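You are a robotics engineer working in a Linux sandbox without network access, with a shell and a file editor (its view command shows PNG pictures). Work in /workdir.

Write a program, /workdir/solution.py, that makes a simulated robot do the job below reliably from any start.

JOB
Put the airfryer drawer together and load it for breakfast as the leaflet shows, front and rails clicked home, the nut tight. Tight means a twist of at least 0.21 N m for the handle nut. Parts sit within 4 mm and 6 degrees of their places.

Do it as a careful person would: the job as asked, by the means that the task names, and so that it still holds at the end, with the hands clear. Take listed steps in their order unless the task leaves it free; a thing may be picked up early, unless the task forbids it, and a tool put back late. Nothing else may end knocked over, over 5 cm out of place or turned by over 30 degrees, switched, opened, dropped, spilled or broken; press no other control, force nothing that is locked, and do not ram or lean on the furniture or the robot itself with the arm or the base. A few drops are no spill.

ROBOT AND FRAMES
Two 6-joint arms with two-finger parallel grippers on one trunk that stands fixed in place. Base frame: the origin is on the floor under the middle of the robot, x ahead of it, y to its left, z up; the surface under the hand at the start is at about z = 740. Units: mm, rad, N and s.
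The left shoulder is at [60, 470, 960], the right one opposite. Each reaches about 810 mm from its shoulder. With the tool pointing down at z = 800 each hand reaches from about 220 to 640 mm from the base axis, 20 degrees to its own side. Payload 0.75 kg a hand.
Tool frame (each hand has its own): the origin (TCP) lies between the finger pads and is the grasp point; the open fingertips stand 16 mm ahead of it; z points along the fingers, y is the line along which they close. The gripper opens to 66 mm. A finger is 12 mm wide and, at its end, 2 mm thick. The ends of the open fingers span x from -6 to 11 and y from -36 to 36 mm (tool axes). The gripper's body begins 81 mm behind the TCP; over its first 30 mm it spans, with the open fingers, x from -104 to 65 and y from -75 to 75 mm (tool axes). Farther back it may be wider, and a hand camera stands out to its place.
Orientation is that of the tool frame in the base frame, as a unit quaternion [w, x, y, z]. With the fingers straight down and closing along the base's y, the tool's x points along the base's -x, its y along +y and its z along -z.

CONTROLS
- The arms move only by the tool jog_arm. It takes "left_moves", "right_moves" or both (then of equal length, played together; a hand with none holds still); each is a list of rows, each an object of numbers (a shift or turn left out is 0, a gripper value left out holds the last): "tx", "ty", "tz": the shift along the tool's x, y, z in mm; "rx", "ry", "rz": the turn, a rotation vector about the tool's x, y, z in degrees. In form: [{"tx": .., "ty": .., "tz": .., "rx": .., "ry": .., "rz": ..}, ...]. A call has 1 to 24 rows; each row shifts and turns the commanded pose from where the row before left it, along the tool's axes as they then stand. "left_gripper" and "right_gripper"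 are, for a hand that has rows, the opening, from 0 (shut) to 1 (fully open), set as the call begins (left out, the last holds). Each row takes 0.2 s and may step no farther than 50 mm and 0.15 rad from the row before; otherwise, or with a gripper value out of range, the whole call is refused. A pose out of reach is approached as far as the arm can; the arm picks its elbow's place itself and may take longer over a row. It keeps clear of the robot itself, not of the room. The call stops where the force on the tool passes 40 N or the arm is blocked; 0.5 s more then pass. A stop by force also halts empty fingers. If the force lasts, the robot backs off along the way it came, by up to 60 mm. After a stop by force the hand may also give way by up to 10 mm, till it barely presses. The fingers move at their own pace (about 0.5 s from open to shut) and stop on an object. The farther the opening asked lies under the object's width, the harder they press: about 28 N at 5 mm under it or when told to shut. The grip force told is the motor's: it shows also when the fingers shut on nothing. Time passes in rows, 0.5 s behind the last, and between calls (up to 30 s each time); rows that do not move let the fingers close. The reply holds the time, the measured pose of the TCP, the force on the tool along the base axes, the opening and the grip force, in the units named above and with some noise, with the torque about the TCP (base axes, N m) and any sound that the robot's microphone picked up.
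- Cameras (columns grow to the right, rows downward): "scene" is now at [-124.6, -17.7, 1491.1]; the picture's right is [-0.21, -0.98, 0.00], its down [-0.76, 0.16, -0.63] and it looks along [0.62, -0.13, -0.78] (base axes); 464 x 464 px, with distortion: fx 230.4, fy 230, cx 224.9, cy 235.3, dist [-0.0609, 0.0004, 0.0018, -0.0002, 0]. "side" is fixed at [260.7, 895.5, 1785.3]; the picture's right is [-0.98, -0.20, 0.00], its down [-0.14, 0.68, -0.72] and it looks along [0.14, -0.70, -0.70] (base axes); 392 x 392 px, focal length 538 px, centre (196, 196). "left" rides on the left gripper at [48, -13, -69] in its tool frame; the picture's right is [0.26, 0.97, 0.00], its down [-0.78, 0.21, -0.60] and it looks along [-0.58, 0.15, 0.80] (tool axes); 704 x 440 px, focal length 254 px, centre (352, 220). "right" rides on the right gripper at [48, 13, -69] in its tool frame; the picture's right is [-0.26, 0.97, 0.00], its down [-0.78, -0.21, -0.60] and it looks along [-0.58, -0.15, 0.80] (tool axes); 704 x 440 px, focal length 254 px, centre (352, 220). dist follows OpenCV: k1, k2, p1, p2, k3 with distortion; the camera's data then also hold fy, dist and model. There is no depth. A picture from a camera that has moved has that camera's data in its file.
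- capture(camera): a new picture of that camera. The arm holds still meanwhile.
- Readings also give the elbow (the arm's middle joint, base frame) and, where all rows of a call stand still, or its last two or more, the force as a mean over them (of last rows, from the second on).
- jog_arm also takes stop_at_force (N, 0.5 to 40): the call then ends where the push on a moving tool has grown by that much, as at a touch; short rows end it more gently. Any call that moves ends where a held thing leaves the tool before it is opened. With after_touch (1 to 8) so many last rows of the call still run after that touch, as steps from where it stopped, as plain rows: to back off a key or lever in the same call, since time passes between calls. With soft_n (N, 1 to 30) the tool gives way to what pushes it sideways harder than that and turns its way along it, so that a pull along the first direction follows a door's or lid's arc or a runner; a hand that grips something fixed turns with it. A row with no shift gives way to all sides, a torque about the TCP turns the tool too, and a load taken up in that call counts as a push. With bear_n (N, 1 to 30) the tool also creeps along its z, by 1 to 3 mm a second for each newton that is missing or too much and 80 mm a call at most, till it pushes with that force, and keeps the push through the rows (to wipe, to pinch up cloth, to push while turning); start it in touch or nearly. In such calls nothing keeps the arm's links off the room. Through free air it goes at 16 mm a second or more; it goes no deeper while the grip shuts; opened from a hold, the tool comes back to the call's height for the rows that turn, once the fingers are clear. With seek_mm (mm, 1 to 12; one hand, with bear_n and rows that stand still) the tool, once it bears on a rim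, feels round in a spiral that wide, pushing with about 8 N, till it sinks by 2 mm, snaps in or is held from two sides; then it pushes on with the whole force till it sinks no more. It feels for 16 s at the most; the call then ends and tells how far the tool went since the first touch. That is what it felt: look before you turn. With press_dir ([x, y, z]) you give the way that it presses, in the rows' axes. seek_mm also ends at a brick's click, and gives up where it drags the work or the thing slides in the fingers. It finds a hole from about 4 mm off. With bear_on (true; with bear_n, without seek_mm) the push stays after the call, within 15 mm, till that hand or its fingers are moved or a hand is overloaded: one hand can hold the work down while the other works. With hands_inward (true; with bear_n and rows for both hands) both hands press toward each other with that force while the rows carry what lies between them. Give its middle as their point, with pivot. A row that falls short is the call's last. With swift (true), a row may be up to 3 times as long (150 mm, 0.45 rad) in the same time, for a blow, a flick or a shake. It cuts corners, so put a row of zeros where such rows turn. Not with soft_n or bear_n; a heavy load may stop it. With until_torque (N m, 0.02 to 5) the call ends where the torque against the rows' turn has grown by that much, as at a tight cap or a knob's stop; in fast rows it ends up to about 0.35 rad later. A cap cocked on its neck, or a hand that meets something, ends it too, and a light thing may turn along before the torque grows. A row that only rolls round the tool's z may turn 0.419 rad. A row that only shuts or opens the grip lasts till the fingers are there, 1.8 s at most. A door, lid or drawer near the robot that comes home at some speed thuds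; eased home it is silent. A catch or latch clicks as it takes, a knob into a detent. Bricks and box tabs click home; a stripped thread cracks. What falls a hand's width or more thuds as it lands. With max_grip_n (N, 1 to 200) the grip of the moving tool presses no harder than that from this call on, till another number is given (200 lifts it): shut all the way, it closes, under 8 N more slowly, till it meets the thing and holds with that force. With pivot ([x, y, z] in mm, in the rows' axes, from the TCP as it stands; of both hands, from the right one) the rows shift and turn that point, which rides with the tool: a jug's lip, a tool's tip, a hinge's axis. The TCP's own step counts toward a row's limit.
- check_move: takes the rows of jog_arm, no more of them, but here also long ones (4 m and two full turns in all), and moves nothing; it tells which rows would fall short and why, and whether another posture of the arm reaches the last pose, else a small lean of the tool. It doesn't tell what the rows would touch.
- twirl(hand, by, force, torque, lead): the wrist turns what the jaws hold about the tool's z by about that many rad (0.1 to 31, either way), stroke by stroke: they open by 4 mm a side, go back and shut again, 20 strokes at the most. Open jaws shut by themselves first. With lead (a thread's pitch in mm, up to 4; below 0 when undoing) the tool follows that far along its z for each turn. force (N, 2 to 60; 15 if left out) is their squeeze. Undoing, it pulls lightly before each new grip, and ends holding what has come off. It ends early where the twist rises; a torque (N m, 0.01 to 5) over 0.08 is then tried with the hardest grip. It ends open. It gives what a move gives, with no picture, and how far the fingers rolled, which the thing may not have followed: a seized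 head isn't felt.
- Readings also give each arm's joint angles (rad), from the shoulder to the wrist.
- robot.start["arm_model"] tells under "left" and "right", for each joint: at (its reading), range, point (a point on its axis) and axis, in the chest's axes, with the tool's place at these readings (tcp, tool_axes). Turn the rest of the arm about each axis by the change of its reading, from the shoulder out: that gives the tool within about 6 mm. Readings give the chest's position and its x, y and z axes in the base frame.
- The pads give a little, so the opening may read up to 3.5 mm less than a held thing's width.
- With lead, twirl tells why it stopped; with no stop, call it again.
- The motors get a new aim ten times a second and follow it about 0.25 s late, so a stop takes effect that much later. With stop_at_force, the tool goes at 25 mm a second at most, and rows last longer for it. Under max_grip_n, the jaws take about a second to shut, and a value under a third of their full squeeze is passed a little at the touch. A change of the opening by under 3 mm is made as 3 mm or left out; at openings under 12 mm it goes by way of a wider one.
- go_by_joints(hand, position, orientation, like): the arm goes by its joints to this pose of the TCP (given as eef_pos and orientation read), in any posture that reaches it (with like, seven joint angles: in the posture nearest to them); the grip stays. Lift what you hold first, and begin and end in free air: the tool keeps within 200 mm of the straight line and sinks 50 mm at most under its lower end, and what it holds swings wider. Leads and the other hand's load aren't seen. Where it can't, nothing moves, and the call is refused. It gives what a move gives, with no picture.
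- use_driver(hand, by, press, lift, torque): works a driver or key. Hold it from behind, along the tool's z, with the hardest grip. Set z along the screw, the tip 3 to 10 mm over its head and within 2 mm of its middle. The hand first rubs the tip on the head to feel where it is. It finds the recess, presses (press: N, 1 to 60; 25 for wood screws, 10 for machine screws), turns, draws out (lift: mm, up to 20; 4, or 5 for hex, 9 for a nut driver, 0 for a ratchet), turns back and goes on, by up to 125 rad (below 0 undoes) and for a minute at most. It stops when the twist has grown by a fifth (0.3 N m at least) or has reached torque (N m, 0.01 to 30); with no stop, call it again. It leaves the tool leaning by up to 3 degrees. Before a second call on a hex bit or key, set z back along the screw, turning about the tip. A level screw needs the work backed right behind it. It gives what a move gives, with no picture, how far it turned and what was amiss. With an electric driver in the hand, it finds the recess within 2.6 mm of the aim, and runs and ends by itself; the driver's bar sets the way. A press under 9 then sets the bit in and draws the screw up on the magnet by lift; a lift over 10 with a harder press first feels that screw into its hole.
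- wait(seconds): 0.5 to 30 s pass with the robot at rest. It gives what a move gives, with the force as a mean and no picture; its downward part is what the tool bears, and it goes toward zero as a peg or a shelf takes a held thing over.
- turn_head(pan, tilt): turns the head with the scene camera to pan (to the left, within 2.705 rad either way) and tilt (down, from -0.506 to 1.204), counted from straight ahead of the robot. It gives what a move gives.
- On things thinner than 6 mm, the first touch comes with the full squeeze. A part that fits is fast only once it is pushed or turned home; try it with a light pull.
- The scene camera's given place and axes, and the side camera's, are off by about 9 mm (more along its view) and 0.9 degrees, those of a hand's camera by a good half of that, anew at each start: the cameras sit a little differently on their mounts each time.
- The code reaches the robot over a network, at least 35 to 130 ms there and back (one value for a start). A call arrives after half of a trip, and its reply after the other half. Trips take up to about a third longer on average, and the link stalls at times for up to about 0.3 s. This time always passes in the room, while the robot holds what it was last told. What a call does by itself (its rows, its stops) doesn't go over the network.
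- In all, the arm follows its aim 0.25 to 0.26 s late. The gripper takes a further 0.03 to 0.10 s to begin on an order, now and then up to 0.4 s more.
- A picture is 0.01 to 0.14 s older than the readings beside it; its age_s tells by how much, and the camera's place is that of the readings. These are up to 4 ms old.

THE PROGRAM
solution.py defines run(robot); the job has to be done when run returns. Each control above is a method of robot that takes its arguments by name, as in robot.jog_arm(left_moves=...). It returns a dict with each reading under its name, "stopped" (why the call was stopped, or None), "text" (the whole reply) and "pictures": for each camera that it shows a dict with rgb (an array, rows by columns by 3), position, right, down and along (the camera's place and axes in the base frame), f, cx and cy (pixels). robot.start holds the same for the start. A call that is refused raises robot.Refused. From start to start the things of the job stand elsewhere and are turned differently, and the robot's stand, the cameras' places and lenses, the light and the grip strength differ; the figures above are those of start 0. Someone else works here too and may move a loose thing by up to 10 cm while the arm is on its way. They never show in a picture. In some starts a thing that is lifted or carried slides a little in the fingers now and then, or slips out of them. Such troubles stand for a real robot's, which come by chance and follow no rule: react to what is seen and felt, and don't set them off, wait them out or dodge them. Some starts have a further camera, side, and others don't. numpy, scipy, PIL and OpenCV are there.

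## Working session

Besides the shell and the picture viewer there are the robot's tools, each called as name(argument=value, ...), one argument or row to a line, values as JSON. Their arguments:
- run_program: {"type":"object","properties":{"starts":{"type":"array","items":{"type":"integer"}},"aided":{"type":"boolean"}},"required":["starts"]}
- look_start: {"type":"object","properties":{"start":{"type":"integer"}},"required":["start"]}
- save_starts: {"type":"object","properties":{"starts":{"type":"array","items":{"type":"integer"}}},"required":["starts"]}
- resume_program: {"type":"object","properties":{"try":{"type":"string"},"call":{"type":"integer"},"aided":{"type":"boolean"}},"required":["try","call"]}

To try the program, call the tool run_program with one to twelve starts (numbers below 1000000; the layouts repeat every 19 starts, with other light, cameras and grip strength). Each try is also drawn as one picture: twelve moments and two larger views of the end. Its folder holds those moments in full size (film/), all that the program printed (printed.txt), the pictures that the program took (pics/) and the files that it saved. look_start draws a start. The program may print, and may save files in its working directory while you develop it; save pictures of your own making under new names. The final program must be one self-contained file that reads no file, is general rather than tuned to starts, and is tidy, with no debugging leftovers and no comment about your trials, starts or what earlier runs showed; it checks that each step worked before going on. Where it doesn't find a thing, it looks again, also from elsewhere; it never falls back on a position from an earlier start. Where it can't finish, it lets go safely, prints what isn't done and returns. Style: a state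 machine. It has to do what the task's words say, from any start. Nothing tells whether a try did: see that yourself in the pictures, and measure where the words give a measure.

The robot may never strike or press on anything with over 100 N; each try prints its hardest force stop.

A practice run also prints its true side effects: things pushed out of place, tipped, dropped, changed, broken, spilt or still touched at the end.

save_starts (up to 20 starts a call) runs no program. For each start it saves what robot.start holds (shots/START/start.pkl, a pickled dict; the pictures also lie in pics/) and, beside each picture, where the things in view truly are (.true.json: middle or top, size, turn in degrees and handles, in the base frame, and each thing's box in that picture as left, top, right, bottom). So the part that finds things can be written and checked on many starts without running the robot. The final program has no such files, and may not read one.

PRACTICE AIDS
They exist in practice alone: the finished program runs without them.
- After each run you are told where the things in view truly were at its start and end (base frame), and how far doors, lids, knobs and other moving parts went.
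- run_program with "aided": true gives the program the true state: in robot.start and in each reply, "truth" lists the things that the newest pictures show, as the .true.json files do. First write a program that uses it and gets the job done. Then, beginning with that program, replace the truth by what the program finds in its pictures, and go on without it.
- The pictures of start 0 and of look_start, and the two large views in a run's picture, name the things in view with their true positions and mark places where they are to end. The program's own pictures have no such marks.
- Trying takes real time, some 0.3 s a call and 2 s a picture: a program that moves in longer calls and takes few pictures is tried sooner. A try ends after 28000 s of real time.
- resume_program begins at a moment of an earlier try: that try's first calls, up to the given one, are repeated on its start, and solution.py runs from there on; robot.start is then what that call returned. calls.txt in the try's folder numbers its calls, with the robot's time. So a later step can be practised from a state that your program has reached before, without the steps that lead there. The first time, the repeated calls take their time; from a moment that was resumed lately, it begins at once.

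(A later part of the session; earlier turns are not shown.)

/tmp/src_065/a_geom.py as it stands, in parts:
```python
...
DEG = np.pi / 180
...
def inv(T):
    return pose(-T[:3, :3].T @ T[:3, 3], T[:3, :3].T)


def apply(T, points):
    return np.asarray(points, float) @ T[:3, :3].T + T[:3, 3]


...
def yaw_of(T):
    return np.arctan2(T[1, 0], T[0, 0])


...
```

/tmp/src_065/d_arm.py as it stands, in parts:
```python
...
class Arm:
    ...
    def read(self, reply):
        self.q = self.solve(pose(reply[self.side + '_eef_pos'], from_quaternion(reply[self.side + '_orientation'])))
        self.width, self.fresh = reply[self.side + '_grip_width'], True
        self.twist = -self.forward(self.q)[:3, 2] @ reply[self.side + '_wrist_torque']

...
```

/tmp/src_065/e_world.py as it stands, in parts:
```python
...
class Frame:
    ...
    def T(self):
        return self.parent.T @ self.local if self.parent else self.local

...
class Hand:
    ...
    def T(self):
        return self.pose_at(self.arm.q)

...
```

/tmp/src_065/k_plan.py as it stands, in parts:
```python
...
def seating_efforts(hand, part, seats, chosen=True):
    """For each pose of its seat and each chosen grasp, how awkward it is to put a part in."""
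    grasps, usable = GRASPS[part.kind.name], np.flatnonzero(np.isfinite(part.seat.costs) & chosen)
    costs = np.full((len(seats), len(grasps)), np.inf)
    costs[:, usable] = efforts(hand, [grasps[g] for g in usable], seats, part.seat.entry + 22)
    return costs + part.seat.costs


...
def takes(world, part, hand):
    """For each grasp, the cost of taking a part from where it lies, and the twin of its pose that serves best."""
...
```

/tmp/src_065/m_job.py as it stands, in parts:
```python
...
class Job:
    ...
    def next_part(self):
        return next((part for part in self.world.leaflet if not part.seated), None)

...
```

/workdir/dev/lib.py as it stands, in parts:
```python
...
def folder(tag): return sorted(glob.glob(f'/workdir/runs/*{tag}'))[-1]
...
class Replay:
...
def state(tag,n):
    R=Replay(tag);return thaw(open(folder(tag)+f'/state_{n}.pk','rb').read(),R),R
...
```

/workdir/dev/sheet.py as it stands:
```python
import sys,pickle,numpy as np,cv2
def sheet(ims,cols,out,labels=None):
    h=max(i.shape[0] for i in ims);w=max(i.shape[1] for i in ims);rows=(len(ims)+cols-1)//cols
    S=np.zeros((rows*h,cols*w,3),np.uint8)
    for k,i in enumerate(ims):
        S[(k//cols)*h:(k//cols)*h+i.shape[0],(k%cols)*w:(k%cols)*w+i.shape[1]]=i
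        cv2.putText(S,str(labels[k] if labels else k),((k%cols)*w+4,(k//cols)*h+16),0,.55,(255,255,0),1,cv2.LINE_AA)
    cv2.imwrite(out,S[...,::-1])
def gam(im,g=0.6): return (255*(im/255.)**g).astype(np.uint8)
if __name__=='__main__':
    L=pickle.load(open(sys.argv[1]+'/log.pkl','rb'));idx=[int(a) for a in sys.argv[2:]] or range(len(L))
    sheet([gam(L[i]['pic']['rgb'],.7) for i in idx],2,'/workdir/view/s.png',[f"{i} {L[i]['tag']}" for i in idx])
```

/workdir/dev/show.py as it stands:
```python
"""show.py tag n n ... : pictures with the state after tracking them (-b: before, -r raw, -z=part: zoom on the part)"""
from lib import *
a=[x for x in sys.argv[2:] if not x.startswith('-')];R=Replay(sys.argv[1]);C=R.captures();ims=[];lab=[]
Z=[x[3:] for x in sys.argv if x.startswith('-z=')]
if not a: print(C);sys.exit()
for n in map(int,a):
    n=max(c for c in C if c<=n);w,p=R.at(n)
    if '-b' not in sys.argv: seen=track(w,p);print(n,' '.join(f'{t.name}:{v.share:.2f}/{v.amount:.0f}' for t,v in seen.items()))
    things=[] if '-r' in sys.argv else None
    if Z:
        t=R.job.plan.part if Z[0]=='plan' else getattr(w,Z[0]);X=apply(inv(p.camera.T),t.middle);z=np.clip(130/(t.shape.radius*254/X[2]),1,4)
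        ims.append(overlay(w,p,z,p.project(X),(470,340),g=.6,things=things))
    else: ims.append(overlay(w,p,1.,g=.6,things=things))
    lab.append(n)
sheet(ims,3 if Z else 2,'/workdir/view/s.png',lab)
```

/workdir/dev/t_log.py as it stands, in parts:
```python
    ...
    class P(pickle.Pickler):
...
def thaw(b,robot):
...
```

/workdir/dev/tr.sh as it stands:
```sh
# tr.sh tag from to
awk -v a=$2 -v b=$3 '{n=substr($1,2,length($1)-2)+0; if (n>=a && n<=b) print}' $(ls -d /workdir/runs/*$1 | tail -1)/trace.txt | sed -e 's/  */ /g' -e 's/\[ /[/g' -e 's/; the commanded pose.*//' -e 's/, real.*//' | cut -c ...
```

```bash
cd /workdir; cat src/k_plan.py
```

```text
# ---------------------------------------------------------------- planning how a part gets to its place

REGRASP = 3.
FAN = np.array([rz(a)[:2, 0] for a in np.arange(16) * np.pi / 8], np.float32)


class Plan:
    """A hand takes a part with a grasp, perhaps passes it on at a meeting, and it ends at target."""

    def __init__(self, cost, part, hand, grasp, twin, target, meeting=None, second=None):
        self.cost, self.part, self.hand, self.grasp, self.start = cost, part, hand, grasp, part.T @ twin
        self.target, self.meeting, self.second, self.final = target, meeting, second, False


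def cheapest(*plans):
    return min((plan for plan in plans if plan), key=lambda plan: plan.cost, default=None)


def in_order(costs, most):
    """The indices of the lowest finite costs, the lowest first."""
    order = np.argsort(costs, axis=None)[:most]
    return zip(*np.unravel_index(order[np.isfinite(costs.ravel()[order])], costs.shape))


def efforts(hand, grasps, poses, rise, taking=False):
    """For each pose of a part and each grasp, how awkward it is to hold or take the part there, and so high above."""
    T = np.asarray(poses)[:, None] @ np.array([grasp.take if taking else grasp.T for grasp in grasps])
    costs, near = np.full(T.shape[:2], np.inf), hand.arm.stretch(T) < REACH
    costs[near] = strain(hand, T[near])
    if rise:
        costs[near] += np.where(np.isfinite(strain(hand, lifted(T[near], rise))), 0, np.inf)
    return costs


def try_seats(world):
    """Notes for each seat the cost of each grasp, by the room that the parts before it leave to the fingers."""
    near = [(world.pan.shape, np.eye(4))]
    for part in world.leaflet:
        T, costs = part.seat.on(np.eye(4)), []
        for grasp in GRASPS[part.kind.name]:
            room = min(least_gap(hand_bodies(backed(T @ grasp.T, way), grasp.release), near, 6., 1.) for way in (0, 25))
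            costs.append(grasp.cost + (6 - room) / 4 if grasp.seats and room >= 1 else np.inf)
        part.seat.costs = np.array(costs)
        near.append((part.shape, T))


def seating_efforts(hand, part, seats, chosen=True):
    """For each pose of its seat and each chosen grasp, how awkward it is to put a part in."""
    grasps, usable = GRASPS[part.kind.name], np.flatnonzero(np.isfinite(part.seat.costs) & chosen)
    costs = np.full((len(seats), len(grasps)), np.inf)
    costs[:, usable] = efforts(hand, [grasps[g] for g in usable], seats, part.seat.entry + 22)
    return costs + part.seat.costs


def tightness(world, hand, part, T, grasp, near, taking=False):
    """A cost for how little room the fingers have to take or leave a part at T; infinite if there is none."""
    room, tool, width = (6., T @ grasp.take, grasp.opening) if taking else (6., T @ grasp.T, grasp.release)
    near = near + [(other.shape, T @ inv(part.T) @ other.T) for other in world.things if other.rides_on(part)]
    for way in (0, 25):
        bodies = hand.bodies(backed(tool, way), width)
        room = least_gap(bodies, near, room, .5)
        if room < .5 or not world.clear(bodies, [(world.board.shape, world.board.T)] + [(part.shape, T)] * (not grasp.inside), .2):
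            return np.inf
    return (6 - room) / 4


def neighbours(world, part):
    return world.obstacles(but=(part, world.board), hands=())


def takes(world, part, hand):
    """For each grasp, the cost of taking a part from where it lies, and the twin of its pose that serves best."""
    grasps, twins, known, near = GRASPS[part.kind.name], part.kind.twins, {}, neighbours(world, part)
    if part.carried:
        return np.array([0 if grasp is hand.grasp else np.inf for grasp in grasps]), twins[:1] * len(grasps)
    costs = .5 * efforts(hand, grasps, part.T @ np.array(twins), 35, taking=True)
    for k, g in zip(*np.nonzero(np.isfinite(costs))):
        key = np.round(twins[k] @ grasps[g].take + .0123, 2).tobytes()
        if key not in known:
            known[key] = tightness(world, hand, part, part.T @ twins[k], grasps[g], near, taking=True)
        costs[k, g] += known[key]
    return costs.min(0), [twins[k] for k in costs.argmin(0)]


def plan_direct(world, part, starts, targets, ends):
    """The best way for one hand; starts holds what takes tells, and ends the costs by target and grasp, for each hand."""
    grasps, near, best = GRASPS[part.kind.name], neighbours(world, part), None
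    for hand, (costs, twins) in starts.items():
        total = costs + ends[hand]
        for t, g in in_order(total, 250):
            if best and total[t, g] >= best.cost:
                break
            cost = total[t, g] + tightness(world, hand, part, targets[t], grasps[g], near)
            if np.isfinite(cost):
                best = cheapest(best, Plan(cost, part, hand, grasps[g], twins[g], targets[t]))
    return best


def meetings(part):
    """Poses of a part in the air between the hands."""
    return np.array([pose((x, 0, 960), rz(yaw * DEG) @ ry(pitch * DEG) @ rx(roll * DEG)) @ pose(-part.kind.middle)
                     for x in (330, 400) for yaw in range(0, 360, 30) for pitch in (-25, 0, 25) for roll in range(0, 360, 45)])


def plan_handover(world, part, starts, targets, ends):
    """The best way on which one hand passes a part to the other."""
    grasps, places, near, best = GRASPS[part.kind.name], meetings(part), neighbours(world, part), None
    there = {hand: efforts(hand, grasps, places, 0) for hand in world.hands.values()}
    tips, wrists = np.array([(grasp.point, apply(grasp.T, (-20, 0, -100))) for grasp in grasps]).swapaxes(0, 1)
    crowded = (np.linalg.norm(tips - tips[:, None], axis=2) < 30) | (np.linalg.norm(wrists - wrists[:, None], axis=2) < 155)
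    for giver, (costs, twins) in starts.items():
        taker = world.other(giver)
        giving, taking = there[giver] + costs, there[taker] + ends[taker].min(0) + REGRASP
        pairs = np.array([(column[:, None] + taking).min(0) for column in giving.T])
        for a, b in in_order(np.where(crowded, np.inf, pairs), 1500):
            if best and pairs[a, b] >= best.cost:
                break
            first, second = grasps[a], grasps[b]
            place = places[np.argmin(giving[:, a] + taking[:, b])]
            if all(least_gap(giver.bodies(backed(place @ first.T, one), first.opening),
                             taker.bodies(backed(place @ second.T, other), second.opening), 12, 12) >= 12
                   for one, other in ((0, 0), (0, 30), (30, 0))):
                for t, in in_order(ends[taker][:, b], 10):
                    cost = (pairs[a, b] + ends[taker][t, b] - ends[taker][:, b].min()
                            + tightness(world, taker, part, targets[t], second, near))
                    if np.isfinite(cost):
                        best = cheapest(best, Plan(cost, part, giver, first, twins[a], targets[t], place, second))
    return best


def plan_way(world, part, starts, targets, ends):
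    plan = plan_direct(world, part, starts, targets, ends)
    if part.kind.passable and (plan is None or plan.cost > REGRASP + 1):
        plan = cheapest(plan, plan_handover(world, part, starts, targets, ends))
    return plan


def ground(corners, step=12.):
    """Points all over the ground that lies under a convex body."""
    rim = cv2.convexHull(corners[:, :2].astype(np.float32))[:, 0].astype(float)
    edge = np.vstack([np.linspace(a, b, int(np.linalg.norm(b - a) / step) + 2)[:-1] for a, b in zip(rim, np.roll(rim, -1, 0))])
    points = np.vstack([edge.mean(0) + (edge - edge.mean(0)) * share for share in (1, .66, .33)])
    return points[np.unique(np.round(points / step * 2), axis=0, return_index=True)[1]]


def grounds(world, but):
    """The ground that each loose part takes up, and the rack."""
    taken = {part: ground(apply(part.T, part.shape.all)) for part in world.parts
             if part.found and part is not but and not part.rides_on(but) and not part.carried}
    taken[world.board] = ground(apply(world.board.T, np.vstack(world.board.shape.corners[1:])))
    return taken


def ground_gaps(corners, poses, points):
    """How far the ground under a convex body keeps from points, in each of many upright poses."""
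    reach = (corners[:, :2] @ FAN.T).max(0).astype(np.float32)
    gaps = []
    for T in np.array_split(poses, len(poses) * len(points) // 20000 + 1):
        local = ((points - T[:, None, :2, 3]) @ T[:, :2, :2]).astype(np.float32)
        gaps.append((np.tensordot(FAN, local, (1, 2)) - reach[:, None, None]).max(0).min(1))
    return np.concatenate(gaps)


def free_spots(world, part, reserved):
    """Upright poses of a part on each half of the board, clear of the others and of reserved ground, and a cost for each."""
    B, taken = world.board.T, [reserved, *grounds(world, part).values()]
    corners = .75 * box(*np.c_[part.shape.low, part.shape.high].ravel())
    spots = [(part.came_from, 8.)] if part.carried and part.came_from is not None else []
    for half in (1, -1):
        draws, found = world.rng.uniform((0, -1, -1), 1, (2500, 3)) * [half * BOARD_HALF[0], BOARD_HALF[1], np.pi], []
        for scatter in (1., .5, 0.):
            seen_as = nudged(part.kind.rests[0][0], np.c_[draws[:, :2], np.zeros((len(draws), 3)), draws[:, 2]])
            on_board = corners @ seen_as[:, :2, :3].transpose(0, 2, 1) + seen_as[:, None, :2, 3]
            usable = np.all(np.abs(on_board) < BOARD_HALF - 10, (1, 2)) & ((B @ seen_as)[:, 0, 3] < 630)
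            draws, poses = draws[usable], B @ seen_as[usable]
            room = np.min([ground_gaps(part.shape.all, poses, points) for points in taken], 0)
            found += [(T, np.square(max(0, 45 - gap) / 18)) for T, gap in zip(poses, room) if gap > 12]
            if len(found) > 150:
                break
            best = draws[distinct(draws * [1, 1, part.shape.radius], room, 30, 40)]
            draws = np.repeat(best, 25, 0) + world.rng.normal(size=(25 * len(best), 3)) * scatter * [15, 15, .25]
        spots += sorted(found, key=lambda spot: spot[1])[:220]
    return np.array([T for T, _ in spots]), np.array([cost for _, cost in spots])


def plan_aside(world, part, starts, seatings, reserved, station):
    """The best way to set a part down upright where it is out of the way, and easily taken once the pan is at its station."""
    spots, costs = free_spots(world, part, reserved)
    if not len(spots):
        return None
    grasps, hands = GRASPS[part.kind.name], list(starts)
    there = {hand: .5 * efforts(hand, grasps, spots, 35) for hand in hands}
    by_detour = min(each.min() for each in seatings.values()) + 2 * REGRASP if part.detours < 2 else np.inf
    onward = np.array([there[hand] + np.minimum(seatings[hand], by_detour) for hand in hands])
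    near = [(world.pan.shape, station)] + [(other.shape, other.seat.on(station)) for other in world.leaflet[:world.leaflet.index(part)][:2]]
    for k, spot in enumerate(spots):
        costs[k] += next((onward[h, k, g] for h, g in in_order(onward[:, k], 8)
                          if least_gap(hands[h].bodies(spot @ grasps[g].take, grasps[g].opening), near, 12., 12.) >= 12), np.inf)
    from_above = [grasp.cost if grasp.T[2, 2] < -.3 else np.inf for grasp in grasps]
    return plan_way(world, part, starts, spots, {hand: there[hand] + from_above + costs[:, None] for hand in hands})


def on_its_face(part):
    return part.kind.name == 'front' and part.parent is None and part.T[2, 0] < -.9


def rocking(T):
    """The poses of a front that lies on its face at T as it is rocked back over the edge of its boss."""
    edge, heading = np.array([37.5, 0, 22.5]), rz(np.arctan2(-T[0, 1], T[1, 1]))
    foot = np.r_[apply(T, edge)[:2], apply(T, KINDS['front'].shape.all)[:, 2].min()]
    return [T] + [pose(foot, heading @ ry(tilt * DEG)) @ pose(-edge) for tilt in range(90, 49, -10)]


def sliding(T):
    """The poses of a front that lies on its face at T as it is pushed along by its foot."""
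    return [pose(way * T[:3, 2] * [1, 1, 0]) @ T for way in range(0, 51, 10)]


def poking(T, poke):
    """The poses of the tool whose fingertips rock it or push it so."""
    steps = rocking(T) if poke in ROCKS else sliding(T)
    return np.array([pose(apply(step, poke.point) - apply(T, poke.point)) @ backed(T @ poke.T, 6) for step in steps])


def plan_poking(world, front):
    """The best way to rock back a front that lies on its face, where no grasp takes it, or else to give it room for that."""
    near = neighbours(world, front)
    for pokes, end in ((ROCKS, rocking(front.T)[-1]), (SHOVES, sliding(front.T)[-1])):
        if front.detours < 6 and least_gap([(front.shape, end)], near, 6., 6.) >= 6:
            plans = [Plan(poke.cost + strain(hand, tools).max(), front, hand, poke, np.eye(4), end)
                     for hand in world.hands.values() for poke in pokes for tools in [poking(front.T, poke)]
                     if all(world.clear(hand.bodies(T, 0.), near, 6.) for T in tools)]
            plan = cheapest(*(plan for plan in plans if np.isfinite(plan.cost)))
            if plan:
                return plan
    return None


def plan_clearing(world, part, way, wanted=()):
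    """The best way to take a part out of the way on which the pan is to be dragged, and off other ground that is wanted."""
    if on_its_face(part):
        return plan_poking(world, part)
    starts = {hand: takes(world, part, hand) for hand in world.hands.values()}
    seatings = {hand: np.minimum(seating_efforts(hand, part, [part.seat.on(way[-1])]), 20) for hand in starts}
    reserved = np.vstack([ground(apply(T, world.pan.shape.all), 25) for T in way] + [drawer_ground(way[-1], part), *wanted])
    return plan_aside(world, part, starts, seatings, reserved, way[-1])


def plan_fitting(world, part):
    """The best way to put a part into its seat, or else somewhere from where it can be put there."""
    if on_its_face(part):
        return plan_poking(world, part)
    starts, near = {hand: takes(world, part, hand) for hand in world.hands.values()}, neighbours(world, part)
    seatings = {hand: seating_efforts(hand, part, [part.seat.T]) for hand in starts}
    for hand, costs in seatings.items():
        for g in np.flatnonzero(np.isfinite(costs)):
            costs[0, g] += np.inf if np.isinf(tightness(world, hand, part, part.seat.T, GRASPS[part.kind.name][g], near)) else 0
    plan = (plan_direct if world.binds(part) else plan_way)(world, part, starts, [part.seat.T], seatings)
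    if plan:
        plan.final = True
    awkward = plan is None or plan.cost > REGRASP + min(costs.min() for costs in seatings.values()) + 1
    if awkward and part.detours < 6 and not world.binds(part):
        detour = plan_aside(world, part, starts, seatings, drawer_ground(world.pan.T, part), world.pan.T)
        if detour:
            detour.cost += REGRASP + 2 * part.detours
        plan = cheapest(plan, detour)
    return plan


def plan_making_room(world, part):
    """The best way to take away one of the nearest loose parts without which there would be a way for this one."""
    others = [other for other in world.parts if other.found and other.parent is None and other.detours < 4
              and other not in (part, world.pan, *world.spits)]
    plan, hidden = None, []
    for other in sorted(others, key=lambda other: np.linalg.norm(other.middle - part.middle)):
        hidden.append(other)
        other.found = False
        plan = plan_fitting(world, part)
        if plan:
            break
    for other in hidden:
        other.found = True
    if plan is None:
        return None
    wanted = [ground(apply(T, part.shape.all)) for T in (plan.start, plan.target)]
    hidden.sort(key=lambda other: ground_gaps(other.shape.all, other.T[None], np.vstack(wanted))[0])
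    return next(filter(None, (plan_clearing(world, other, [world.pan.T], wanted) for other in hidden[:3])), None)


# ---------------------------------------------------------------- planning where the pan goes

DRAWER = np.vstack([box(-95, 118, -85, 85, 0, 1), box(118, 222, -20, 20, 0, 1)])
STRIDE, SWING, FIRST_DRAG, SECOND_DRAG = 20., 15 * DEG, 1.2, 14.
CLEARING = {'rail': 1., 'mould': 2., 'nut': 2., 'handle': 2.5, 'front': 9., 'plate': 5., 'spit': 30., 'board': 99.}
DETOUR = {'rail': .5, 'mould': 3., 'nut': 3., 'handle': 3., 'front': 4., 'plate': 8., 'spit': 6.}


def elbow_room(part):
    """How far a loose part should lie from the drawer."""
    return 42. if part.kind.name == 'rail' else 16.


def drawer_ground(T, part):
    """The ground on which a part is not to be put with the drawer at T."""
    return ground(apply(T, (DRAWER[:, None] + np.c_[FAN, np.zeros(len(FAN))] * (elbow_room(part) - 8)).reshape(-1, 3)))


def nut_grips(seat):
    """The two poses of the tool from which the nut is turned, with the fingers clear of the front."""
    return np.array([seat @ pose((0, 0, 13), rz(a) @ DOWN) @ pose(-PAD * UP) for a in (np.pi, 0)])


def fitting_costs(world, part, poses):
    """How awkward it would be to put a part in with the pan in each of many poses, with one grasp or by a detour."""
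    seats, least, direct, anyhow = part.seat.on(poses), part.seat.costs.min(), [], []
    hands = sorted(world.hands.values(), key=lambda hand: np.linalg.norm(hand.arm.shoulder - part.middle))
    all_round = part.kind.period == 0 or not part.found
    for hand in hands[:1] if all_round else hands:
        taking = np.where(part.seat.costs < least + 1.05, 0, np.inf) if all_round else takes(world, part, hand)[0]
        seating = seating_efforts(hand, part, seats, np.isfinite(taking) | (part.seat.costs < least + 1.05))
        direct.append((taking + seating).min(1))
        anyhow.append(seating.min(1))
    return np.minimum(np.min(direct, 0), np.min(anyhow, 0) + DETOUR[part.kind.name] * (1 + part.stuck)) - least


def station_costs(world, poses):
    """How awkward the work that is left would be with the pan in each of many poses. It may be dragged on before it is loaded."""
    building, costs = (sum((np.minimum(fitting_costs(world, part, poses), 25 * (1 + part.stuck)) * (1.5 if part.seat.feel else 1)
                            for part in parts if not part.seated), np.zeros(len(poses)))
                       for parts in (world.leaflet[:3], world.leaflet[3:]))
    if not world.nut_tight:
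        grips = nut_grips(world.nut.seat.on(poses))
        turning = np.min([strain(hand, grips).min(0) for hand in world.hands.values()], 0)
        costs = np.minimum(costs, costs.min() + SECOND_DRAG + (costs - costs.min()) / 20) + building + np.minimum(turning, 30)
    seen_as = inv(world.board.T) @ poses
    pressed = np.array([(112, 0, 0), (-70, 78, 0), (70, 78, 0), (-70, -78, 0), (70, -78, 0)])[:, None]
    beyond = np.abs(np.sum(seen_as[:, :2, :3] * pressed[:, None], -1) + seen_as[:, :2, 3]) - BOARD_HALF
    return costs + np.maximum(beyond.max((0, 2)) + 4, 0) / 3


def plan_drag(world, fixed, reluctance, hemmed=None):
    """The way on which the pan is best dragged to where both hands can work in it, or else away from a part that it
    hems in, and the parts that are in that way."""
    pan, start = world.pan, world.pan.T
    origin = np.r_[start[:2, 3], yaw_of(start)]
    xs = range(min(0, int((355 - origin[0]) / STRIDE)), max(3, int((520 - origin[0]) / STRIDE) + 1))
    ys = range(min(-3, int((-160 - origin[1]) / STRIDE)), max(3, int((160 - origin[1]) / STRIDE)) + 1)
    nodes = list(itertools.product(xs, ys, range(24)))
    index, places = {node: k for k, node in enumerate(nodes)}, origin + np.array(nodes) * [STRIDE, STRIDE, SWING]
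    poses = nudged(pose((0, 0, BOARD_TOP)), np.c_[places[:, :2], np.zeros((len(nodes), 3)), places[:, 2]])
    first, taken = index[0, 0, 0], grounds(world, pan)
    body = np.vstack([apply(inv(start) @ thing.T, thing.shape.all) for thing in world.things if thing is pan or thing.rides_on(pan)])
    gone = np.linalg.norm(places[:, :2] - origin[:2], axis=1) + 100 * np.abs(wrap(places[:, 2] - origin[2]))
    gaps = np.array([ground_gaps(body, poses, points) for points in taken.values()])
    blocked, narrow = gaps < np.minimum(16, gaps[:, first, None] - 1 + .05 * gone), np.clip(1 - gaps / 36, 0, 1)
    behind = np.max((inv(world.board.T) @ poses)[:, 1] @ np.c_[body, np.ones(len(body))].T, 1)
    allowed = (behind < max(behind[first] + 5, BOARD_HALF[1] + 40)) & (places[:, 0] < max(origin[0], 600) + 1)
    if hemmed:
        stations = np.flatnonzero(gaps[list(taken).index(hemmed)] > 55)
        endings, crowded = dict.fromkeys(stations, 0.), dict(zip(stations, blocked[:, stations].T))
    else:
        stations = np.flatnonzero((places[:, 0] < 480) & (np.abs(places[:, 1]) < 100) | (np.arange(len(nodes)) == first))
        endings = dict(zip(stations, station_costs(world, poses[stations])))
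        crowded = dict(zip(stations, np.array([ground_gaps(DRAWER, poses[stations], points) < elbow_room(thing)
                                               for thing, points in taken.items()]).T))
    prices = np.array([CLEARING['board' if thing in (*fixed, hemmed) else thing.kind.name] for thing in taken])
    queue, reached, best = [(0., first, first, np.zeros(len(taken), bool))], {}, (np.inf, first, np.zeros(len(taken), bool))
    offers = {first: 0.}
    while queue and queue[0][0] < best[0]:
        cost, k, before, moved = heapq.heappop(queue)
        if k in reached:
            continue
        reached[k] = before
        if k in endings:
            total = cost + endings[k] + prices @ (crowded[k] & ~moved)
            best = (total, k, moved | crowded[k]) if total < best[0] else best
        for step in itertools.product((-1, 0, 1), repeat=3):
            n = index.get((nodes[k][0] + step[0], nodes[k][1] + step[1], (nodes[k][2] + step[2]) % 24))
            if n is not None and n not in reached and allowed[n]:
                far = 1 + max(0, places[n, 0] - 450) / 80
                offer = (cost + .04 * np.hypot(step[0], step[1]) + .07 * far * abs(step[2]) + reluctance * (k == first)
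                         + prices @ (blocked[:, n] & ~moved) + .15 * narrow[:, n] @ ~moved)
                if offer < offers.get(n, np.inf):
                    offers[n] = offer
                    heapq.heappush(queue, (offer, n, k, moved | blocked[:, n]))
    way = [best[1]]
    while way[-1] != first:
        way.append(reached[way[-1]])
    blockers = [thing for thing, moved in zip(taken, best[2]) if moved and thing not in (*fixed, hemmed)]
    return poses[way[::-1]], sorted(blockers, key=lambda thing: -CLEARING[thing.kind.name])


def hems_in(T, part):
    """Whether the pan at T leaves the fingers little room beside a part."""
    return ground_gaps(KINDS['pan'].shape.all, T[None], ground(apply(part.T, part.shape.all)))[0] < 42


def plan_pull(world, way):
    """The hand and the grasp that take the pan farthest along its way, and the part of the way that they cover."""
    pan, near, options = world.pan, neighbours(world, world.pan), []
    for hand in world.hands.values():
        grasps = GRASPS['pan']
        costs = efforts(hand, grasps, way, 5) + [grasp.cost for grasp in grasps]
        costs[0, np.isinf(efforts(hand, grasps, way[:1], 35)[0])] = np.inf
        rolls = hand.arm.solve(way[:, None] @ np.array([grasp.T for grasp in grasps]))
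        costs[1:][np.abs(np.diff(rolls, axis=0)).max(2) > .8] = np.inf
        worst = np.maximum.accumulate(costs)
        merits = .5 * worst - np.arange(len(way))[:, None] * 4 / len(way)
        for k, g in in_order(merits[1:], 400):
            options.append((merits[k + 1, g], len(options), hand, grasps[g], k + 2))
    for _, _, hand, grasp, n in sorted(options):
        if all(np.isfinite(tightness(world, hand, pan, T, grasp, near, taking=True)) for T in way[:n]):
            return hand, grasp, way[1:n]
    raise Trouble('neither hand can get hold of the pan')
```

```bash
cd /workdir/dev; export OMP_NUM_THREADS=1 OPENBLAS_NUM_THREADS=1 PYTHONPATH=.:$PYTHONPATH; cat > /tmp/a.py <<'EOF'
from lib import *
np.set_printoptions(precision=1,suppress=True,linewidth=200)
tag='066_start1011'
R=Replay(tag)
for n in (889,896,906):
    job=thaw(open(folder(tag)+f'/state_{n}.pk','rb').read(),R); w=job.world
    print(n,'board',w.board.T[:3,3],yaw_of(w.board.T)/DEG,'pan',w.pan.middle)
    for s in w.spits: print('  ',s.middle,yaw_of(s.T)/DEG,s.found,s.doubted,s.stuck,s.searches,round(s.best.share,2),round(s.best.amount), s.T[:3,2])
    p=job.next_part()
    for h in w.hands.values():
        c=takes(w,p,h)[0]; print('  take',h.arm.side,c.min(), 'seat',seating_efforts(h,p,[p.seat.T]).min())
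EOF
python3 /tmp/a.py; grep -n "spit" ../runs/066_start1011/trace.txt | cut -c1-220 | head -20; python3 show.py 066_start1011 896 906
```

```text
889 board [ 452.9 -112.7  748.3] -89.85029807735374 pan [406.7 -21.8 777.1]
   [ 447.2 -419.1  763.1] -89.67783891038658 True False 0 0 0.82 40 [0. 0. 1.]
   [ 453.7 -519.8  762.9] -90.43056241542261 True False 0 0 0.83 39 [-0.  0.  1.]
   [ 453.4 -398.9  763.1] -90.59384063209869 True False 0 0 0.83 40 [ 0. -0.  1.]
   [ 454.6 -458.9  763. ] -90.43000230102558 True False 0 0 0.82 40 [0. 0. 1.]
  take left 0.0007558002652303259 seat 0.2516233531840169
  take right 0.006175150630493804 seat 0.016261792619415315
896 board [ 452.9 -113.   748.3] -89.84852048772423 pan [406.7 -21.3 777.1]
   [ 453.6 -438.3  763.1] -89.84725933990497 True False 1 1 0.82 36 [-0.  0.  1.]
   [ 453.8 -518.8  763. ] -89.95877617081986 True False 0 0 0.83 39 [-0.  0.  1.]
   [ 453.4 -398.6  763.1] -90.40469498257563 True False 0 0 0.83 40 [ 0. -0.  1.]
   [ 454.7 -458.9  762.9] -90.36982597221942 True False 0 0 0.82 40 [0. 0. 1.]
  take left inf seat 0.08869276772277579
  take right inf seat 0.2771837547370068
906 board [ 452.7 -113.5  748.3] -89.86682232152792 pan [406.6 -21.  777.1]
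   [ 453.3 -438.3  763. ] -89.88148953787541 True False 6 1 0.82 36 [-0.  0.  1.]
   [ 453.4 -518.7  763. ] -89.93513407662202 True False 0 0 0.83 39 [-0.  0.  1.]
   [ 453.2 -398.3  763.1] -90.1242669938318 True False 0 0 0.83 40 [-0. -0.  1.]
   [ 454.5 -458.8  763. ] -90.35853251761594 True False 0 0 0.82 40 [0. 0. 1.]
  take left inf seat 0.08752785711735432
  take right inf seat 0.2772678449023531
11:[47]   look r spit:0.77/28 rail:0.71/106  grip [-0.4  0.1 -0.9] rot[ 0.8 -0.3 -0.1] w9.8
13:[53]   look r board:0.82/33 front:0.79/35 spit:0.80/26 spit:0.78/27 rail:0.78/112 
26:[82]   look r pan:0.76/67 front:0.84/32 spit:0.82/28 
46:[124]   look r board:0.85/30 front:0.78/66 spit:0.78/32 spit:0.81/32 spit:0.80/30 
47:[126]   look r front:0.79/81 spit:0.82/33 spit:0.82/37 
49:[134]   look r front:0.74/90 spit:0.83/34 spit:0.81/38  grip [ 0.3  0.1 -1.7] rot[-1.9  0.3  0.6] w19.4
111:[237]   look r board:0.85/40 front:0.74/33 nut:0.80/27 spit:0.79/30 spit:0.79/26 handle:0.80/47 
276:[786]   look r board:0.83/58 pan:0.82/60 front:0.79/27 plate:0.85/80 mould:0.58/31 mould:0.63/31 mould:0.60/31 mould:0.60/31 spit:0.82/27 spit:0.53/25 handle:0.85/25 rail:0.80/26 
310:[852]   look r spit:0.51/27 rail:0.71/108  grip [-0.2  0.1 -2.2] rot[ 0.4 -0.  -0. ] w9.8
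335:[891] !! decide: there is no way to put the spit in
337:[891] == search spit (1518 s, real 1347, cpu 161)
338:[896]   look r board:0.85/73 front:0.69/66 spit:0.38/30 spit:0.82/27 spit:0.80/30 spit:0.42/39 handle:0.69/30 rail:0.72/34 
340:[896] !! decide: there is no way to put the spit in
342:[896] == search spit (1535 s, real 1357, cpu 165)
343:[898]   look r board:0.85/75 front:0.74/59 spit:0.82/30 spit:0.83/37 spit:0.83/39 spit:0.37/30 handle:0.70/28 rail:0.72/32 
345:[898] !! decide: there is no way to put the spit in
347:[898] == search spit (1541 s, real 1363, cpu 167)
348:[900]   look r board:0.85/75 front:0.72/60 spit:0.82/30 spit:0.83/36 spit:0.81/39 spit:0.35/30 handle:0.70/28 rail:0.73/32 
350:[900] !! decide: there is no way to put the spit in
352:[900] == search spit (1545 s, real 1369, cpu 170)
896 board:0.85/73 pan:0.60/8 front:0.69/66 plate:0.81/17 nut:0.82/11 teal mould:0.78/14 teal mould:0.75/9 orange mould:0.75/9 spit:0.38/30 spit:0.82/27 spit:0.80/30 spit:0.42/39 handle:0.69/30 rail:0.72/34
906 board:0.85/73 pan:0.65/8 front:0.71/62 plate:0.81/16 nut:0.80/10 teal mould:0.79/13 teal mould:0.72/8 orange mould:0.75/7 spit:0.82/30 spit:0.83/37 spit:0.82/39 spit:0.34/30 handle:0.71/28 rail:0.73/32
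```

```bash
cd /workdir/dev; export OMP_NUM_THREADS=1 OPENBLAS_NUM_THREADS=1 PYTHONPATH=.:$PYTHONPATH; cat > /tmp/a.py <<'EOF'
from lib import *
import glob,re
np.set_printoptions(precision=1,suppress=True,linewidth=200)
tag='066_start1011'
R=Replay(tag)
ns=sorted(int(x) for x in re.findall(r'state_(\d+)',' '.join(glob.glob(folder(tag)+'/state_*'))))
last=None
for n in ns:
    job=thaw(open(folder(tag)+f'/state_{n}.pk','rb').read(),R); w=job.world
    B=inv(w.board.T)
    cur=np.array([apply(B,s.middle)[:2] for s in w.spits])
    if last is None or np.abs(cur-last).max()>1.5:
        print(n,job.state.__name__,cur.ravel(),[ (s.found,round(s.best.share,2)) if s.best else None for s in w.spits], [round(float(np.sqrt(w.known.P[s.block,s.block][1,1])),1) for s in w.spits]); last=cur
EOF
python3 /tmp/a.py
```

```text
0 get_ready [0. 0. 0. 0. 0. 0. 0. 0.] [None, None, None, None] [0.0, 0.0, 0.0, 0.0]
13 survey [324.6  -4.4 405.5  -4.2 284.3  -2.6 364.6  -3.9] [(True, 0.81), (True, 0.81), (True, 0.79), (True, 0.79)] [1.7, 1.8, 1.6, 1.7]
33 find_ledge [325.7   0.1 405.8  -0.  285.7   0.1 365.9   0.2] [(True, 0.82), (True, 0.83), (True, 0.83), (True, 0.82)] [0.5, 0.5, 0.5, 0.5]
634 set_right [319.   -5.2 398.9  -5.5 278.9  -5.1 359.   -5.3] [(True, 0.82), (True, 0.83), (True, 0.83), (True, 0.82)] [6.7, 6.7, 6.7, 6.7]
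643 gauge [308.4  -6.1 397.9  -2.5 288.8   0.9 347.7  -1.6] [(True, 0.82), (True, 0.83), (True, 0.83), (True, 0.82)] [3.0, 6.7, 2.3, 2.9]
648 decide [307.   -6.8 407.3   0.1 286.8  -0.1 346.2   0.7] [(True, 0.82), (True, 0.83), (True, 0.83), (True, 0.82)] [1.4, 1.6, 1.3, 1.4]
896 decide [325.4  -0.1 405.8  -0.2 285.6  -0.2 345.9   0.9] [(True, 0.82), (True, 0.83), (True, 0.83), (True, 0.82)] [0.8, 0.8, 0.7, 0.8]
```

View /workdir/dev/view/s.png

```text
The path /workdir/dev/view/s.png does not exist. Please provide a valid path.
```

```bash
cd /workdir/dev; sh tr.sh 066_start1011 596 650 200; cat show.py | head -30; cat > /tmp/b.py <<'EOF'
from lib import *
import glob,re
np.set_printoptions(precision=1,suppress=True,linewidth=200)
tag='066_start1011'
R=Replay(tag)
ns=sorted(int(x) for x in re.findall(r'state_(\d+)',' '.join(glob.glob(folder(tag)+'/state_*'))))
for n in ns:
    if 560<n<680 or n<60:
        job=thaw(open(folder(tag)+f'/state_{n}.pk','rb').read(),R); w=job.world
        print(n,job.state.__name__,'board',w.board.T[:3,3],round(yaw_of(w.board.T)/DEG,1),'pan',w.pan.T[:3,3],[ (w.known.x[h.drift][:3],w.known.x[h.drift][3:]/DEG) for h in w.hands.values()])
EOF
export OMP_NUM_THREADS=1 OPENBLAS_NUM_THREADS=1 PYTHONPATH=.:$PYTHONPATH; python3 /tmp/b.py | sed 's/array//g'
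```

```text
[596] look l plate:0.72/141 
[602] closed 29.5 [0.5 -0. 0.2] rot[-0. 0.2 -0. ]
[604] look l plate:0.69/117 grip [0.3 -0.1 -0.1] rot[-0.2 0.1 -0.2] w29.5
[604] == fit_in plate (1072 s
[606] look l board:0.84/32 plate:0.70/117 rail:0.67/26 seat [-2.9 -2. 89.5] rot[-0.8 0. -0.4] grip [0.3 -0.2 -0. ] rot[-0.4 0.2 -0.2] w29.5
[606] vagueness 7.34
[608] look r pan:0.70/33 front:0.78/33 plate:0.81/91 handle:0.81/27 seat [-3.6 -1.8 90.1] rot[-0.6 0.4 -0.2]
[609] look l board:0.83/32 plate:0.69/118 rail:0.69/26 seat [-2.6 -1.5 90.4] rot[-0.6 0. -0.5] grip [0.3 -0.2 -0.1] rot[-0.4 0.1 -0.2] w29.5
[609] == insert (1082 s
[611] look r pan:0.70/38 front:0.79/33 plate:0.76/97 handle:0.80/26 seat [15.4 1.1 72.6] rot[-0.1 0.2 -0.2]
[612] look l board:0.84/36 plate:0.71/118 rail:0.71/25 seat [-0.4 0.5 73.5] rot[-0.4 -0. 0. ] grip [0.3 -0.2 -0. ] rot[-0.4 0.2 -0.1] w29.5
[615] look r pan:0.74/49 front:0.78/33 plate:0.79/65 handle:0.80/26 seat [-1.2 0.8 46.3] rot[0.3 0.2 -0.2]
[616] look l pan:0.76/44 plate:0.71/118 seat [0.8 0.9 45.6] rot[0.4 0.1 -0.2] grip [0.2 -0.2 0.1] rot[-0.3 0.1 -0. ] w29.5
[618] look r pan:0.75/50 front:0.78/33 plate:0.81/49 handle:0.80/26 seat [14.4 -0.5 24.2] rot[-0.1 0. -0.1]
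[619] look l pan:0.65/32 plate:0.69/107 seat [2.4 0.3 23.9] rot[-0.2 0.1 -0.5] grip [0.2 -0.2 0.1] rot[-0.3 0.1 -0.1] w29.5
[622] look r board:0.84/25 pan:0.75/49 front:0.78/33 plate:0.59/49 handle:0.81/26 seat [2.5 -0.4 23.4] rot[-0. 0. 0.1]
[623] look l pan:0.69/31 plate:0.68/118 seat [1.5 -0.8 23.3] rot[-0.2 -0.2 0. ] grip [0.2 -0.2 0.1] rot[-0.2 0.2 -0.2] w29.5
[632] sink 20:1.4,-1.0,2.1 17:1.6,-0.6,2.9 14:1.6,-0.7,2.1 11:1.5,0.0,2.9 8:1.4,-0.2,1.1 5:1.3,-0.3,0.4 2:1.5,-0.2,0.9 -1:1.4,0.2,1.6 -4:1.3,0.2,3.8
[633] look l plate:0.72/118 seat [-3.6 0.1 0.4] rot[-0.2 -0.9 -0.1] grip [0.2 -0.1 0.1] rot[-0.2 0.1 -0.2] w29.5
[634] look r pan:0.74/50 front:0.77/33 plate:0.78/32 handle:0.79/26 seat [-3.5 0.4 0.5] rot[-0.3 -0.8 -0.2]
[634] == set_right plate (1110 s
[638] == set_right plate (1117 s
[639] == set_right plate (1118 s
[639] == release (1118 s
[641] == check (1122 s
[642] look r pan:0.76/58 front:0.79/33 plate:0.73/48 handle:0.80/26 
[643] look l pan:0.78/51 front:0.81/37 plate:0.79/148 
[643] sits plate [0.8 0.1 0.8] rot[-0.1 -0.4 0.1]
[643] == gauge (1122 s
[648] look r board:0.83/55 pan:0.81/62 front:0.78/25 plate:0.86/124 mould:0.64/25 
[648] == fetch teal mould cost 0.0 left lean 6 at [-5.5 -20.4 33. ] final (1136 s
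"""show.py tag n n ... : pictures with the state after tracking them (-b: before, -r raw, -z=part: zoom on the part)"""
from lib import *
a=[x for x in sys.argv[2:] if not x.startswith('-')];R=Replay(sys.argv[1]);C=R.captures();ims=[];lab=[]
Z=[x[3:] for x in sys.argv if x.startswith('-z=')]
if not a: print(C);sys.exit()
for n in map(int,a):
    n=max(c for c in C if c<=n);w,p=R.at(n)
    if '-b' not in sys.argv: seen=track(w,p);print(n,' '.join(f'{t.name}:{v.share:.2f}/{v.amount:.0f}' for t,v in seen.items()))
    things=[] if '-r' in sys.argv else None
    if Z:
        t=R.job.plan.part if Z[0]=='plan' else getattr(w,Z[0]);X=apply(inv(p.camera.T),t.middle);z=np.clip(130/(t.shape.radius*254/X[2]),1,4)
        ims.append(overlay(w,p,z,p.project(X),(470,340),g=.6,things=things))
    else: ims.append(overlay(w,p,1.,g=.6,things=things))
    lab.append(n)
sheet(ims,3 if Z else 2,'/workdir/view/s.png',lab)
0 get_ready board [0. 0. 0.] 0.0 pan [0. 0. 0.] [(([0., 0., 0.]), ([0., 0., 0.])), (([0., 0., 0.]), ([0., 0., 0.]))]
13 survey board [ 465.4 -117.5  748. ] -89.9 pan [516.7 -98.1 748. ] [(([0., 0., 0.]), ([0., 0., 0.])), (([0., 0., 0.]), ([0., 0., 0.]))]
33 find_ledge board [ 460.3 -116.9  748.2] -89.9 pan [515.4 -96.9 748. ] [(([ 0., -0.,  0.]), ([ 0., -0., -0.])), (([10. ,  1.1,  2.4]), ([-0.1,  0.5,  0.2]))]
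44 deliver board [ 460.1 -116.9  748.2] -89.9 pan [515.8 -97.2 748. ] [(([ 0., -0.,  0.]), ([ 0.,  0., -0.])), (([ 7.5, -1.1,  4.7]), ([-0.7,  0.5,  0.1]))]
53 decide board [ 459.7 -117.   748.2] -90.0 pan [515.5 -97.3 748. ] [(([ 0., -0.,  0.]), ([ 0.,  0., -0.])), (([9.8, 5.1, 4.2]), ([-0.2,  0.3, -0. ]))]
564 pull_up board [ 458.2 -117.   748.3] -90.0 pan [412.5 -26.1 746.9] [(([-0. ,  0.3, -0.2]), ([ 0. ,  0.1, -0.1])), (([ 7.6, -1.8,  1.7]), ([-0.5,  0.5,  0. ]))]
572 pull_up board [ 458.2 -117.   748.3] -90.0 pan [412.2 -26.4 746.9] [(([-0. ,  0.3, -0.2]), ([ 0. ,  0.1, -0.1])), (([ 7.7, -1.8,  1.7]), ([-0.5,  0.5,  0. ]))]
579 pull_up board [ 458.2 -117.   748.3] -90.0 pan [412.3 -26.3 746.9] [(([-0. ,  0.3, -0.2]), ([ 0. ,  0.1, -0.1])), (([ 7.6, -1.8,  1.8]), ([-0.4,  0.5, -0. ]))]
588 decide board [ 458.2 -117.   748.3] -90.0 pan [412.3 -26.5 746.9] [(([-0. ,  0.3, -0.2]), ([ 0. ,  0.1, -0.1])), (([ 7.7, -1.8,  1.9]), ([-0.5,  0.5, -0. ]))]
604 deliver board [ 458.1 -117.   748.3] -90.0 pan [412.1 -26.5 746.9] [(([ 3.3, -2.1,  1.6]), ([ 0.4, -0.1,  0.1])), (([ 0.1, -0. ,  0. ]), ([-0.,  0.,  0.]))]
609 insert board [ 456.3 -116.5  748.3] -90.2 pan [409.8 -25.6 746.9] [(([0.1, 0.1, 0.2]), ([ 0.5, -0. , -0.1])), (([-0. , -0. , -8.3]), ([-0.2,  0.4,  1.1]))]
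634 set_right board [ 453.3 -107.9  748.3] -89.8 pan [405.5 -19.1 747. ] [(([-3.7,  8.4, -0.1]), ([-0.3, -0.1, -0.2])), (([ 3.3, -8.3, -8.5]), ([-0.2,  0.3,  1.1]))]
638 set_right board [ 453.3 -107.9  748.3] -89.8 pan [405.5 -19.1 747. ] [(([-3.7,  8.4, -0.1]), ([-0.3, -0.1, -0.2])), (([ 3.3, -8.3, -8.5]), ([-0.2,  0.3,  1.1]))]
639 set_right board [ 453.3 -107.9  748.3] -89.8 pan [405.5 -19.1 747. ] [(([-3.7,  8.4, -0.1]), ([-0.3, -0.1, -0.2])), (([ 3.3, -8.3, -8.5]), ([-0.2,  0.3,  1.1]))]
641 check board [ 453.3 -107.9  748.3] -89.8 pan [405.5 -19.1 747. ] [(([-3.3,  7.5, -0.1]), ([-0.3, -0.1, -0.2])), (([ 3.3, -8.3, -8.5]), ([-0.2,  0.3,  1.1]))]
643 gauge board [ 452.5 -108.9  748.3] -90.1 pan [405.5 -19.  747. ] [(([-4.2,  7.9, -0.3]), ([ 0.2, -0.3, -0. ])), (([ 2.8, -7.4, -8.6]), ([-0.2,  0.3,  0.9]))]
648 decide board [ 452.5 -109.7  748.3] -90.1 pan [405.9 -18.9 747. ] [(([-0.1,  0.1, -0. ]), ([ 0., -0.,  0.])), (([-0.1,  6.5, -1.8]), ([-0.7,  0.2,  0.1]))]
660 deliver board [ 453.  -111.6  748.3] -89.9 pan [406.2 -20.3 747. ] [(([-3.6,  9. ,  0.6]), ([ 0.3, -0.2,  0. ])), (([ 0. ,  0.1, -0. ]), ([-0.,  0.,  0.]))]
662 insert board [ 453.1 -111.9  748.3] -90.0 pan [406.3 -20.7 747. ] [(([-1.7,  4.5,  0.9]), ([ 0.4, -0.3,  0. ])), (([ 0. ,  0.1, -0. ]), ([-0.,  0.,  0.]))]
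```

```bash
cd /workdir; sed -n 1,221p src/e_world.py
```

```text
# ---------------------------------------------------------------- what is known: one Kalman filter over arms, cameras and parts

CENTRE = np.array([450., 0., 800.])


def spread(shift, turn):
    """Standard deviations of a nudge: mm and degrees, each as one number or three."""
    return np.r_[np.broadcast_to(shift, 3), np.broadcast_to(turn, 3) * DEG]


def hinged(sigma, lever):
    """The errors of a pose whose origin lies at lever from the point about which it may have turned."""
    return np.block([[np.eye(3), -skew(lever)], [np.zeros((3, 3)), np.eye(3)]]) * sigma


def twist(origin, R=np.eye(3)):
    """Turns a nudge about origin, along the axes R, into the same motion about CENTRE along the base's axes."""
    return np.block([[R, skew(origin - CENTRE) @ R], [np.zeros((3, 3)), R]])


class Filter:
    """The errors of all frames as one vector, and its covariance."""

    def __init__(self):
        self.x, self.P = np.zeros(0), np.zeros((0, 0))

    def claim(self, sigma):
        n = len(self.x)
        self.x, self.P = np.pad(self.x, (0, len(sigma))), np.pad(self.P, (0, len(sigma)))
        block = slice(n, len(self.x))
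        self.reset(block, sigma)
        return block

    def reset(self, block, sigma):
        self.x[block] = self.P[block] = self.P[:, block] = 0
        self.loosen(block, sigma)

    def loosen(self, block, sigma):
        """sigma holds standard deviations, or is a matrix with one independent error in each column."""
        self.P[block, block] += sigma @ sigma.T if np.ndim(sigma) == 2 else np.diag(np.square(sigma))

    def fade(self, block, keep, sigma):
        self.x[block] *= keep
        self.P[block] *= keep
        self.P[:, block] *= keep
        self.loosen(block, sigma * np.sqrt(1 - keep ** 2))


class Frame:
    """A pose that is fixed, within some error, in its parent's frame or else in the room."""

    def __init__(self, known, T, sigma, parent=None):
        self.known, self.block = known, known.claim(sigma)
        self.nominal, self.parent = T, parent

    def put(self, T, sigma, parent=None):
        self.nominal, self.parent = T, parent
        self.known.reset(self.block, sigma)

    def loosen(self, sigma):
        self.known.loosen(self.block, sigma)

    @property
    def local(self):
        return nudge(self.nominal, self.known.x[self.block])

    @property
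    def T(self):
        return self.parent.T @ self.local if self.parent else self.local

    def rides_on(self, other):
        return self.parent is other or (isinstance(self.parent, Frame) and self.parent.rides_on(other))

    @property
    def carried(self):
        return isinstance(self.parent, Hand) or (self.parent is not None and self.parent.carried)

    def motion(self):
        """How the frame moves about CENTRE with each entry of the filter's vector."""
        G = self.parent.motion() if self.parent else np.zeros((6, len(self.known.x)))
        G[:, self.block] += twist(self.T[:3, 3], self.parent.T[:3, :3] if self.parent else np.eye(3))
        return G


class Camera(Frame):
    white = np.full(3, 150.)


class Hand:
    """Where an arm's tool truly is: its joints have offsets and give under their load, and a rest changes as it moves."""

    DRIFT = spread(2.2, .45)

    def __init__(self, known, arm):
        self.known, self.arm, self.last, self.parent = known, arm, arm.q, None
        self.held, self.grasp, self.sightings, self.shunned = None, None, 0, []
        self.offset = known.claim(np.array([1.2, 1.5, 1.5, 2.2, 2.2, 2.8]) * DEG)
        self.give = known.claim(np.array([.02, .5, .4, .3, .4, .2]) * DEG)
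        self.drift = known.claim(self.DRIFT)
        right, down = [-.256 * arm.sign, .9667, 0], [-.7757, -.2054 * arm.sign, -.5967]
        self.mount = pose((47.8, 12.6 * arm.sign, -69.3), square_up(np.c_[right, down, np.cross(right, down)]))
        self.camera = Camera(known, self.mount, spread(5., .4), self)

    def see(self, C):
        """Takes the arm's present place from its camera's, whose offset from the tool's reading it learns meanwhile."""
        if self.arm.fresh:
            self.sightings += 1
            self.mount = blend(self.mount, inv(self.arm.forward(self.arm.q)) @ C, 1 / min(self.sightings, 30))
        self.arm.q, self.arm.fresh = self.arm.solve(C @ inv(self.mount)), False

    def load(self, q):
        """Each joint's load by the arm's weight, about 1 at the most."""
        T, axes, points = self.arm.chain(q)
        weight = apply(T, (-5, 0, -100))
        return np.sum(np.cross(weight - points, -UP) * axes, 1) / [500, 500, 400, 100, 100, 10]

    def error(self, q):
        return self.known.x[self.offset] + self.known.x[self.give] * self.load(q)

    def pose_at(self, q):
        return nudge(self.arm.forward(q + self.error(q)), self.known.x[self.drift])

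    def joints_for(self, T, near=None):
        """The readings at which the tool is truly at T."""
        q = self.arm.solve(nudge(T, -self.known.x[self.drift]), near)
        return q - self.error(q)

    @property
    def T(self):
        return self.pose_at(self.arm.q)

    def motion(self):
        T, axes, points = self.arm.chain(self.arm.q)
        G = np.zeros((6, len(self.known.x)))
        G[:, self.offset] = np.c_[np.cross(axes, CENTRE - points), axes].T
        G[:, self.give] = G[:, self.offset] * self.load(self.arm.q)
        G[:, self.drift] = twist(T[:3, 3])
        return G

    def loosen(self, sigma):
        self.known.loosen(self.drift, sigma)

    def catch_up(self, unsure=0.):
        """Forgets some of the changing error, by how far the joints have gone and by what else has happened."""
        gone = np.linalg.norm((self.arm.q - self.last) * [1, 1, 1, 1, 1, .5])
        self.known.fade(self.drift, np.exp(-gone ** 2 / 2 - gone / 12 - unsure - .003), self.DRIFT)
        self.last = self.arm.q

    def misgivings(self, T):
        """How much each of many poses is like those at which the hand has met trouble."""
        return sum(np.exp(-np.sum(np.square((T - bad)[..., :3, :] / [.7, .7, .7, 70]), (-1, -2))) for bad in self.shunned)

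    def bodies(self, T=None, width=None):
        """The shapes of the hand and their poses."""
        T, width = self.T if T is None else T, self.arm.width if width is None else width
        return hand_bodies(T, width) + [(FOREARM_SHAPE, self.arm.forearm(T))]


class Thing(Frame):
    """A part, or the board."""

    def __init__(self, known, kind, colour):
        super().__init__(known, np.eye(4), np.zeros(6))
        self.kind, self.colour, self.shape, self.found = KINDS[kind], colour, KINDS[kind].shape, False
        self.name, self.best, self.votes = f'{colour} {kind}' if kind == 'mould' else kind, None, 0.
        self.seat, self.came_from = None, None
        self.seated = self.fast = self.doubted = False
        self.detours = self.misses = self.pushes = self.searches = self.shifts = self.stuck = 0

    @property
    def middle(self):
        return apply(self.T, self.kind.middle)

    def put(self, T, sigma, parent=None):
        super().put(T, sigma, parent)
        self.found = True

    def turn_like(self, T):
        """Of the poses in which it looks the same, takes the one nearest to T."""
        step, axis, period = inv(self.T) @ T, self.kind.axis, self.kind.period
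        if axis is None:
            turn = rz(period * round(yaw_of(step) / period))
        else:
            turn = rot(axis * (rotvec(step[:3, :3]) @ axis))
        self.nominal = self.nominal @ pose(R=turn)


class Seat:
    """Where a part belongs on its base, how far above that place it first meets the base, and under which height it
    has found its way in.

    Some parts are pushed home with a force, and for some the hand may feel about for the way in. Before it is
    lined up, a part waits a little aside of its entry, and over it."""

    def __init__(self, base, place, entry, caught, push=0., feel=0., aside=0., over=22., play=1.2):
        self.base, self.local = base, pose(place)
        self.entry, self.caught, self.push, self.feel = entry, caught, push, feel
        self.waiting, self.play, self.costs = pose((aside, 0, entry + over)), play, None

    @property
    def T(self):
        return self.base.T @ self.local

    @property
    def goal(self):
        """The place once the base is exactly in its own."""
        return self.base.seat.goal @ self.local if self.base.seat else self.T

    def offset(self, part):
        return inv(self.T) @ part.T

    def height(self, part):
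        return self.offset(part)[2, 3]

    def has_caught(self, part):
        """A part that is pushed home may also have slid down beside its seat."""
        offset = self.offset(part)
        return offset[2, 3] < self.caught and (not self.push or (np.hypot(*offset[:2, 3]) < 8 and offset[2, 2] > .97))

    def on(self, pan_pose):
        return (self.base.seat.on(pan_pose) if self.base.seat else pan_pose) @ self.local
```

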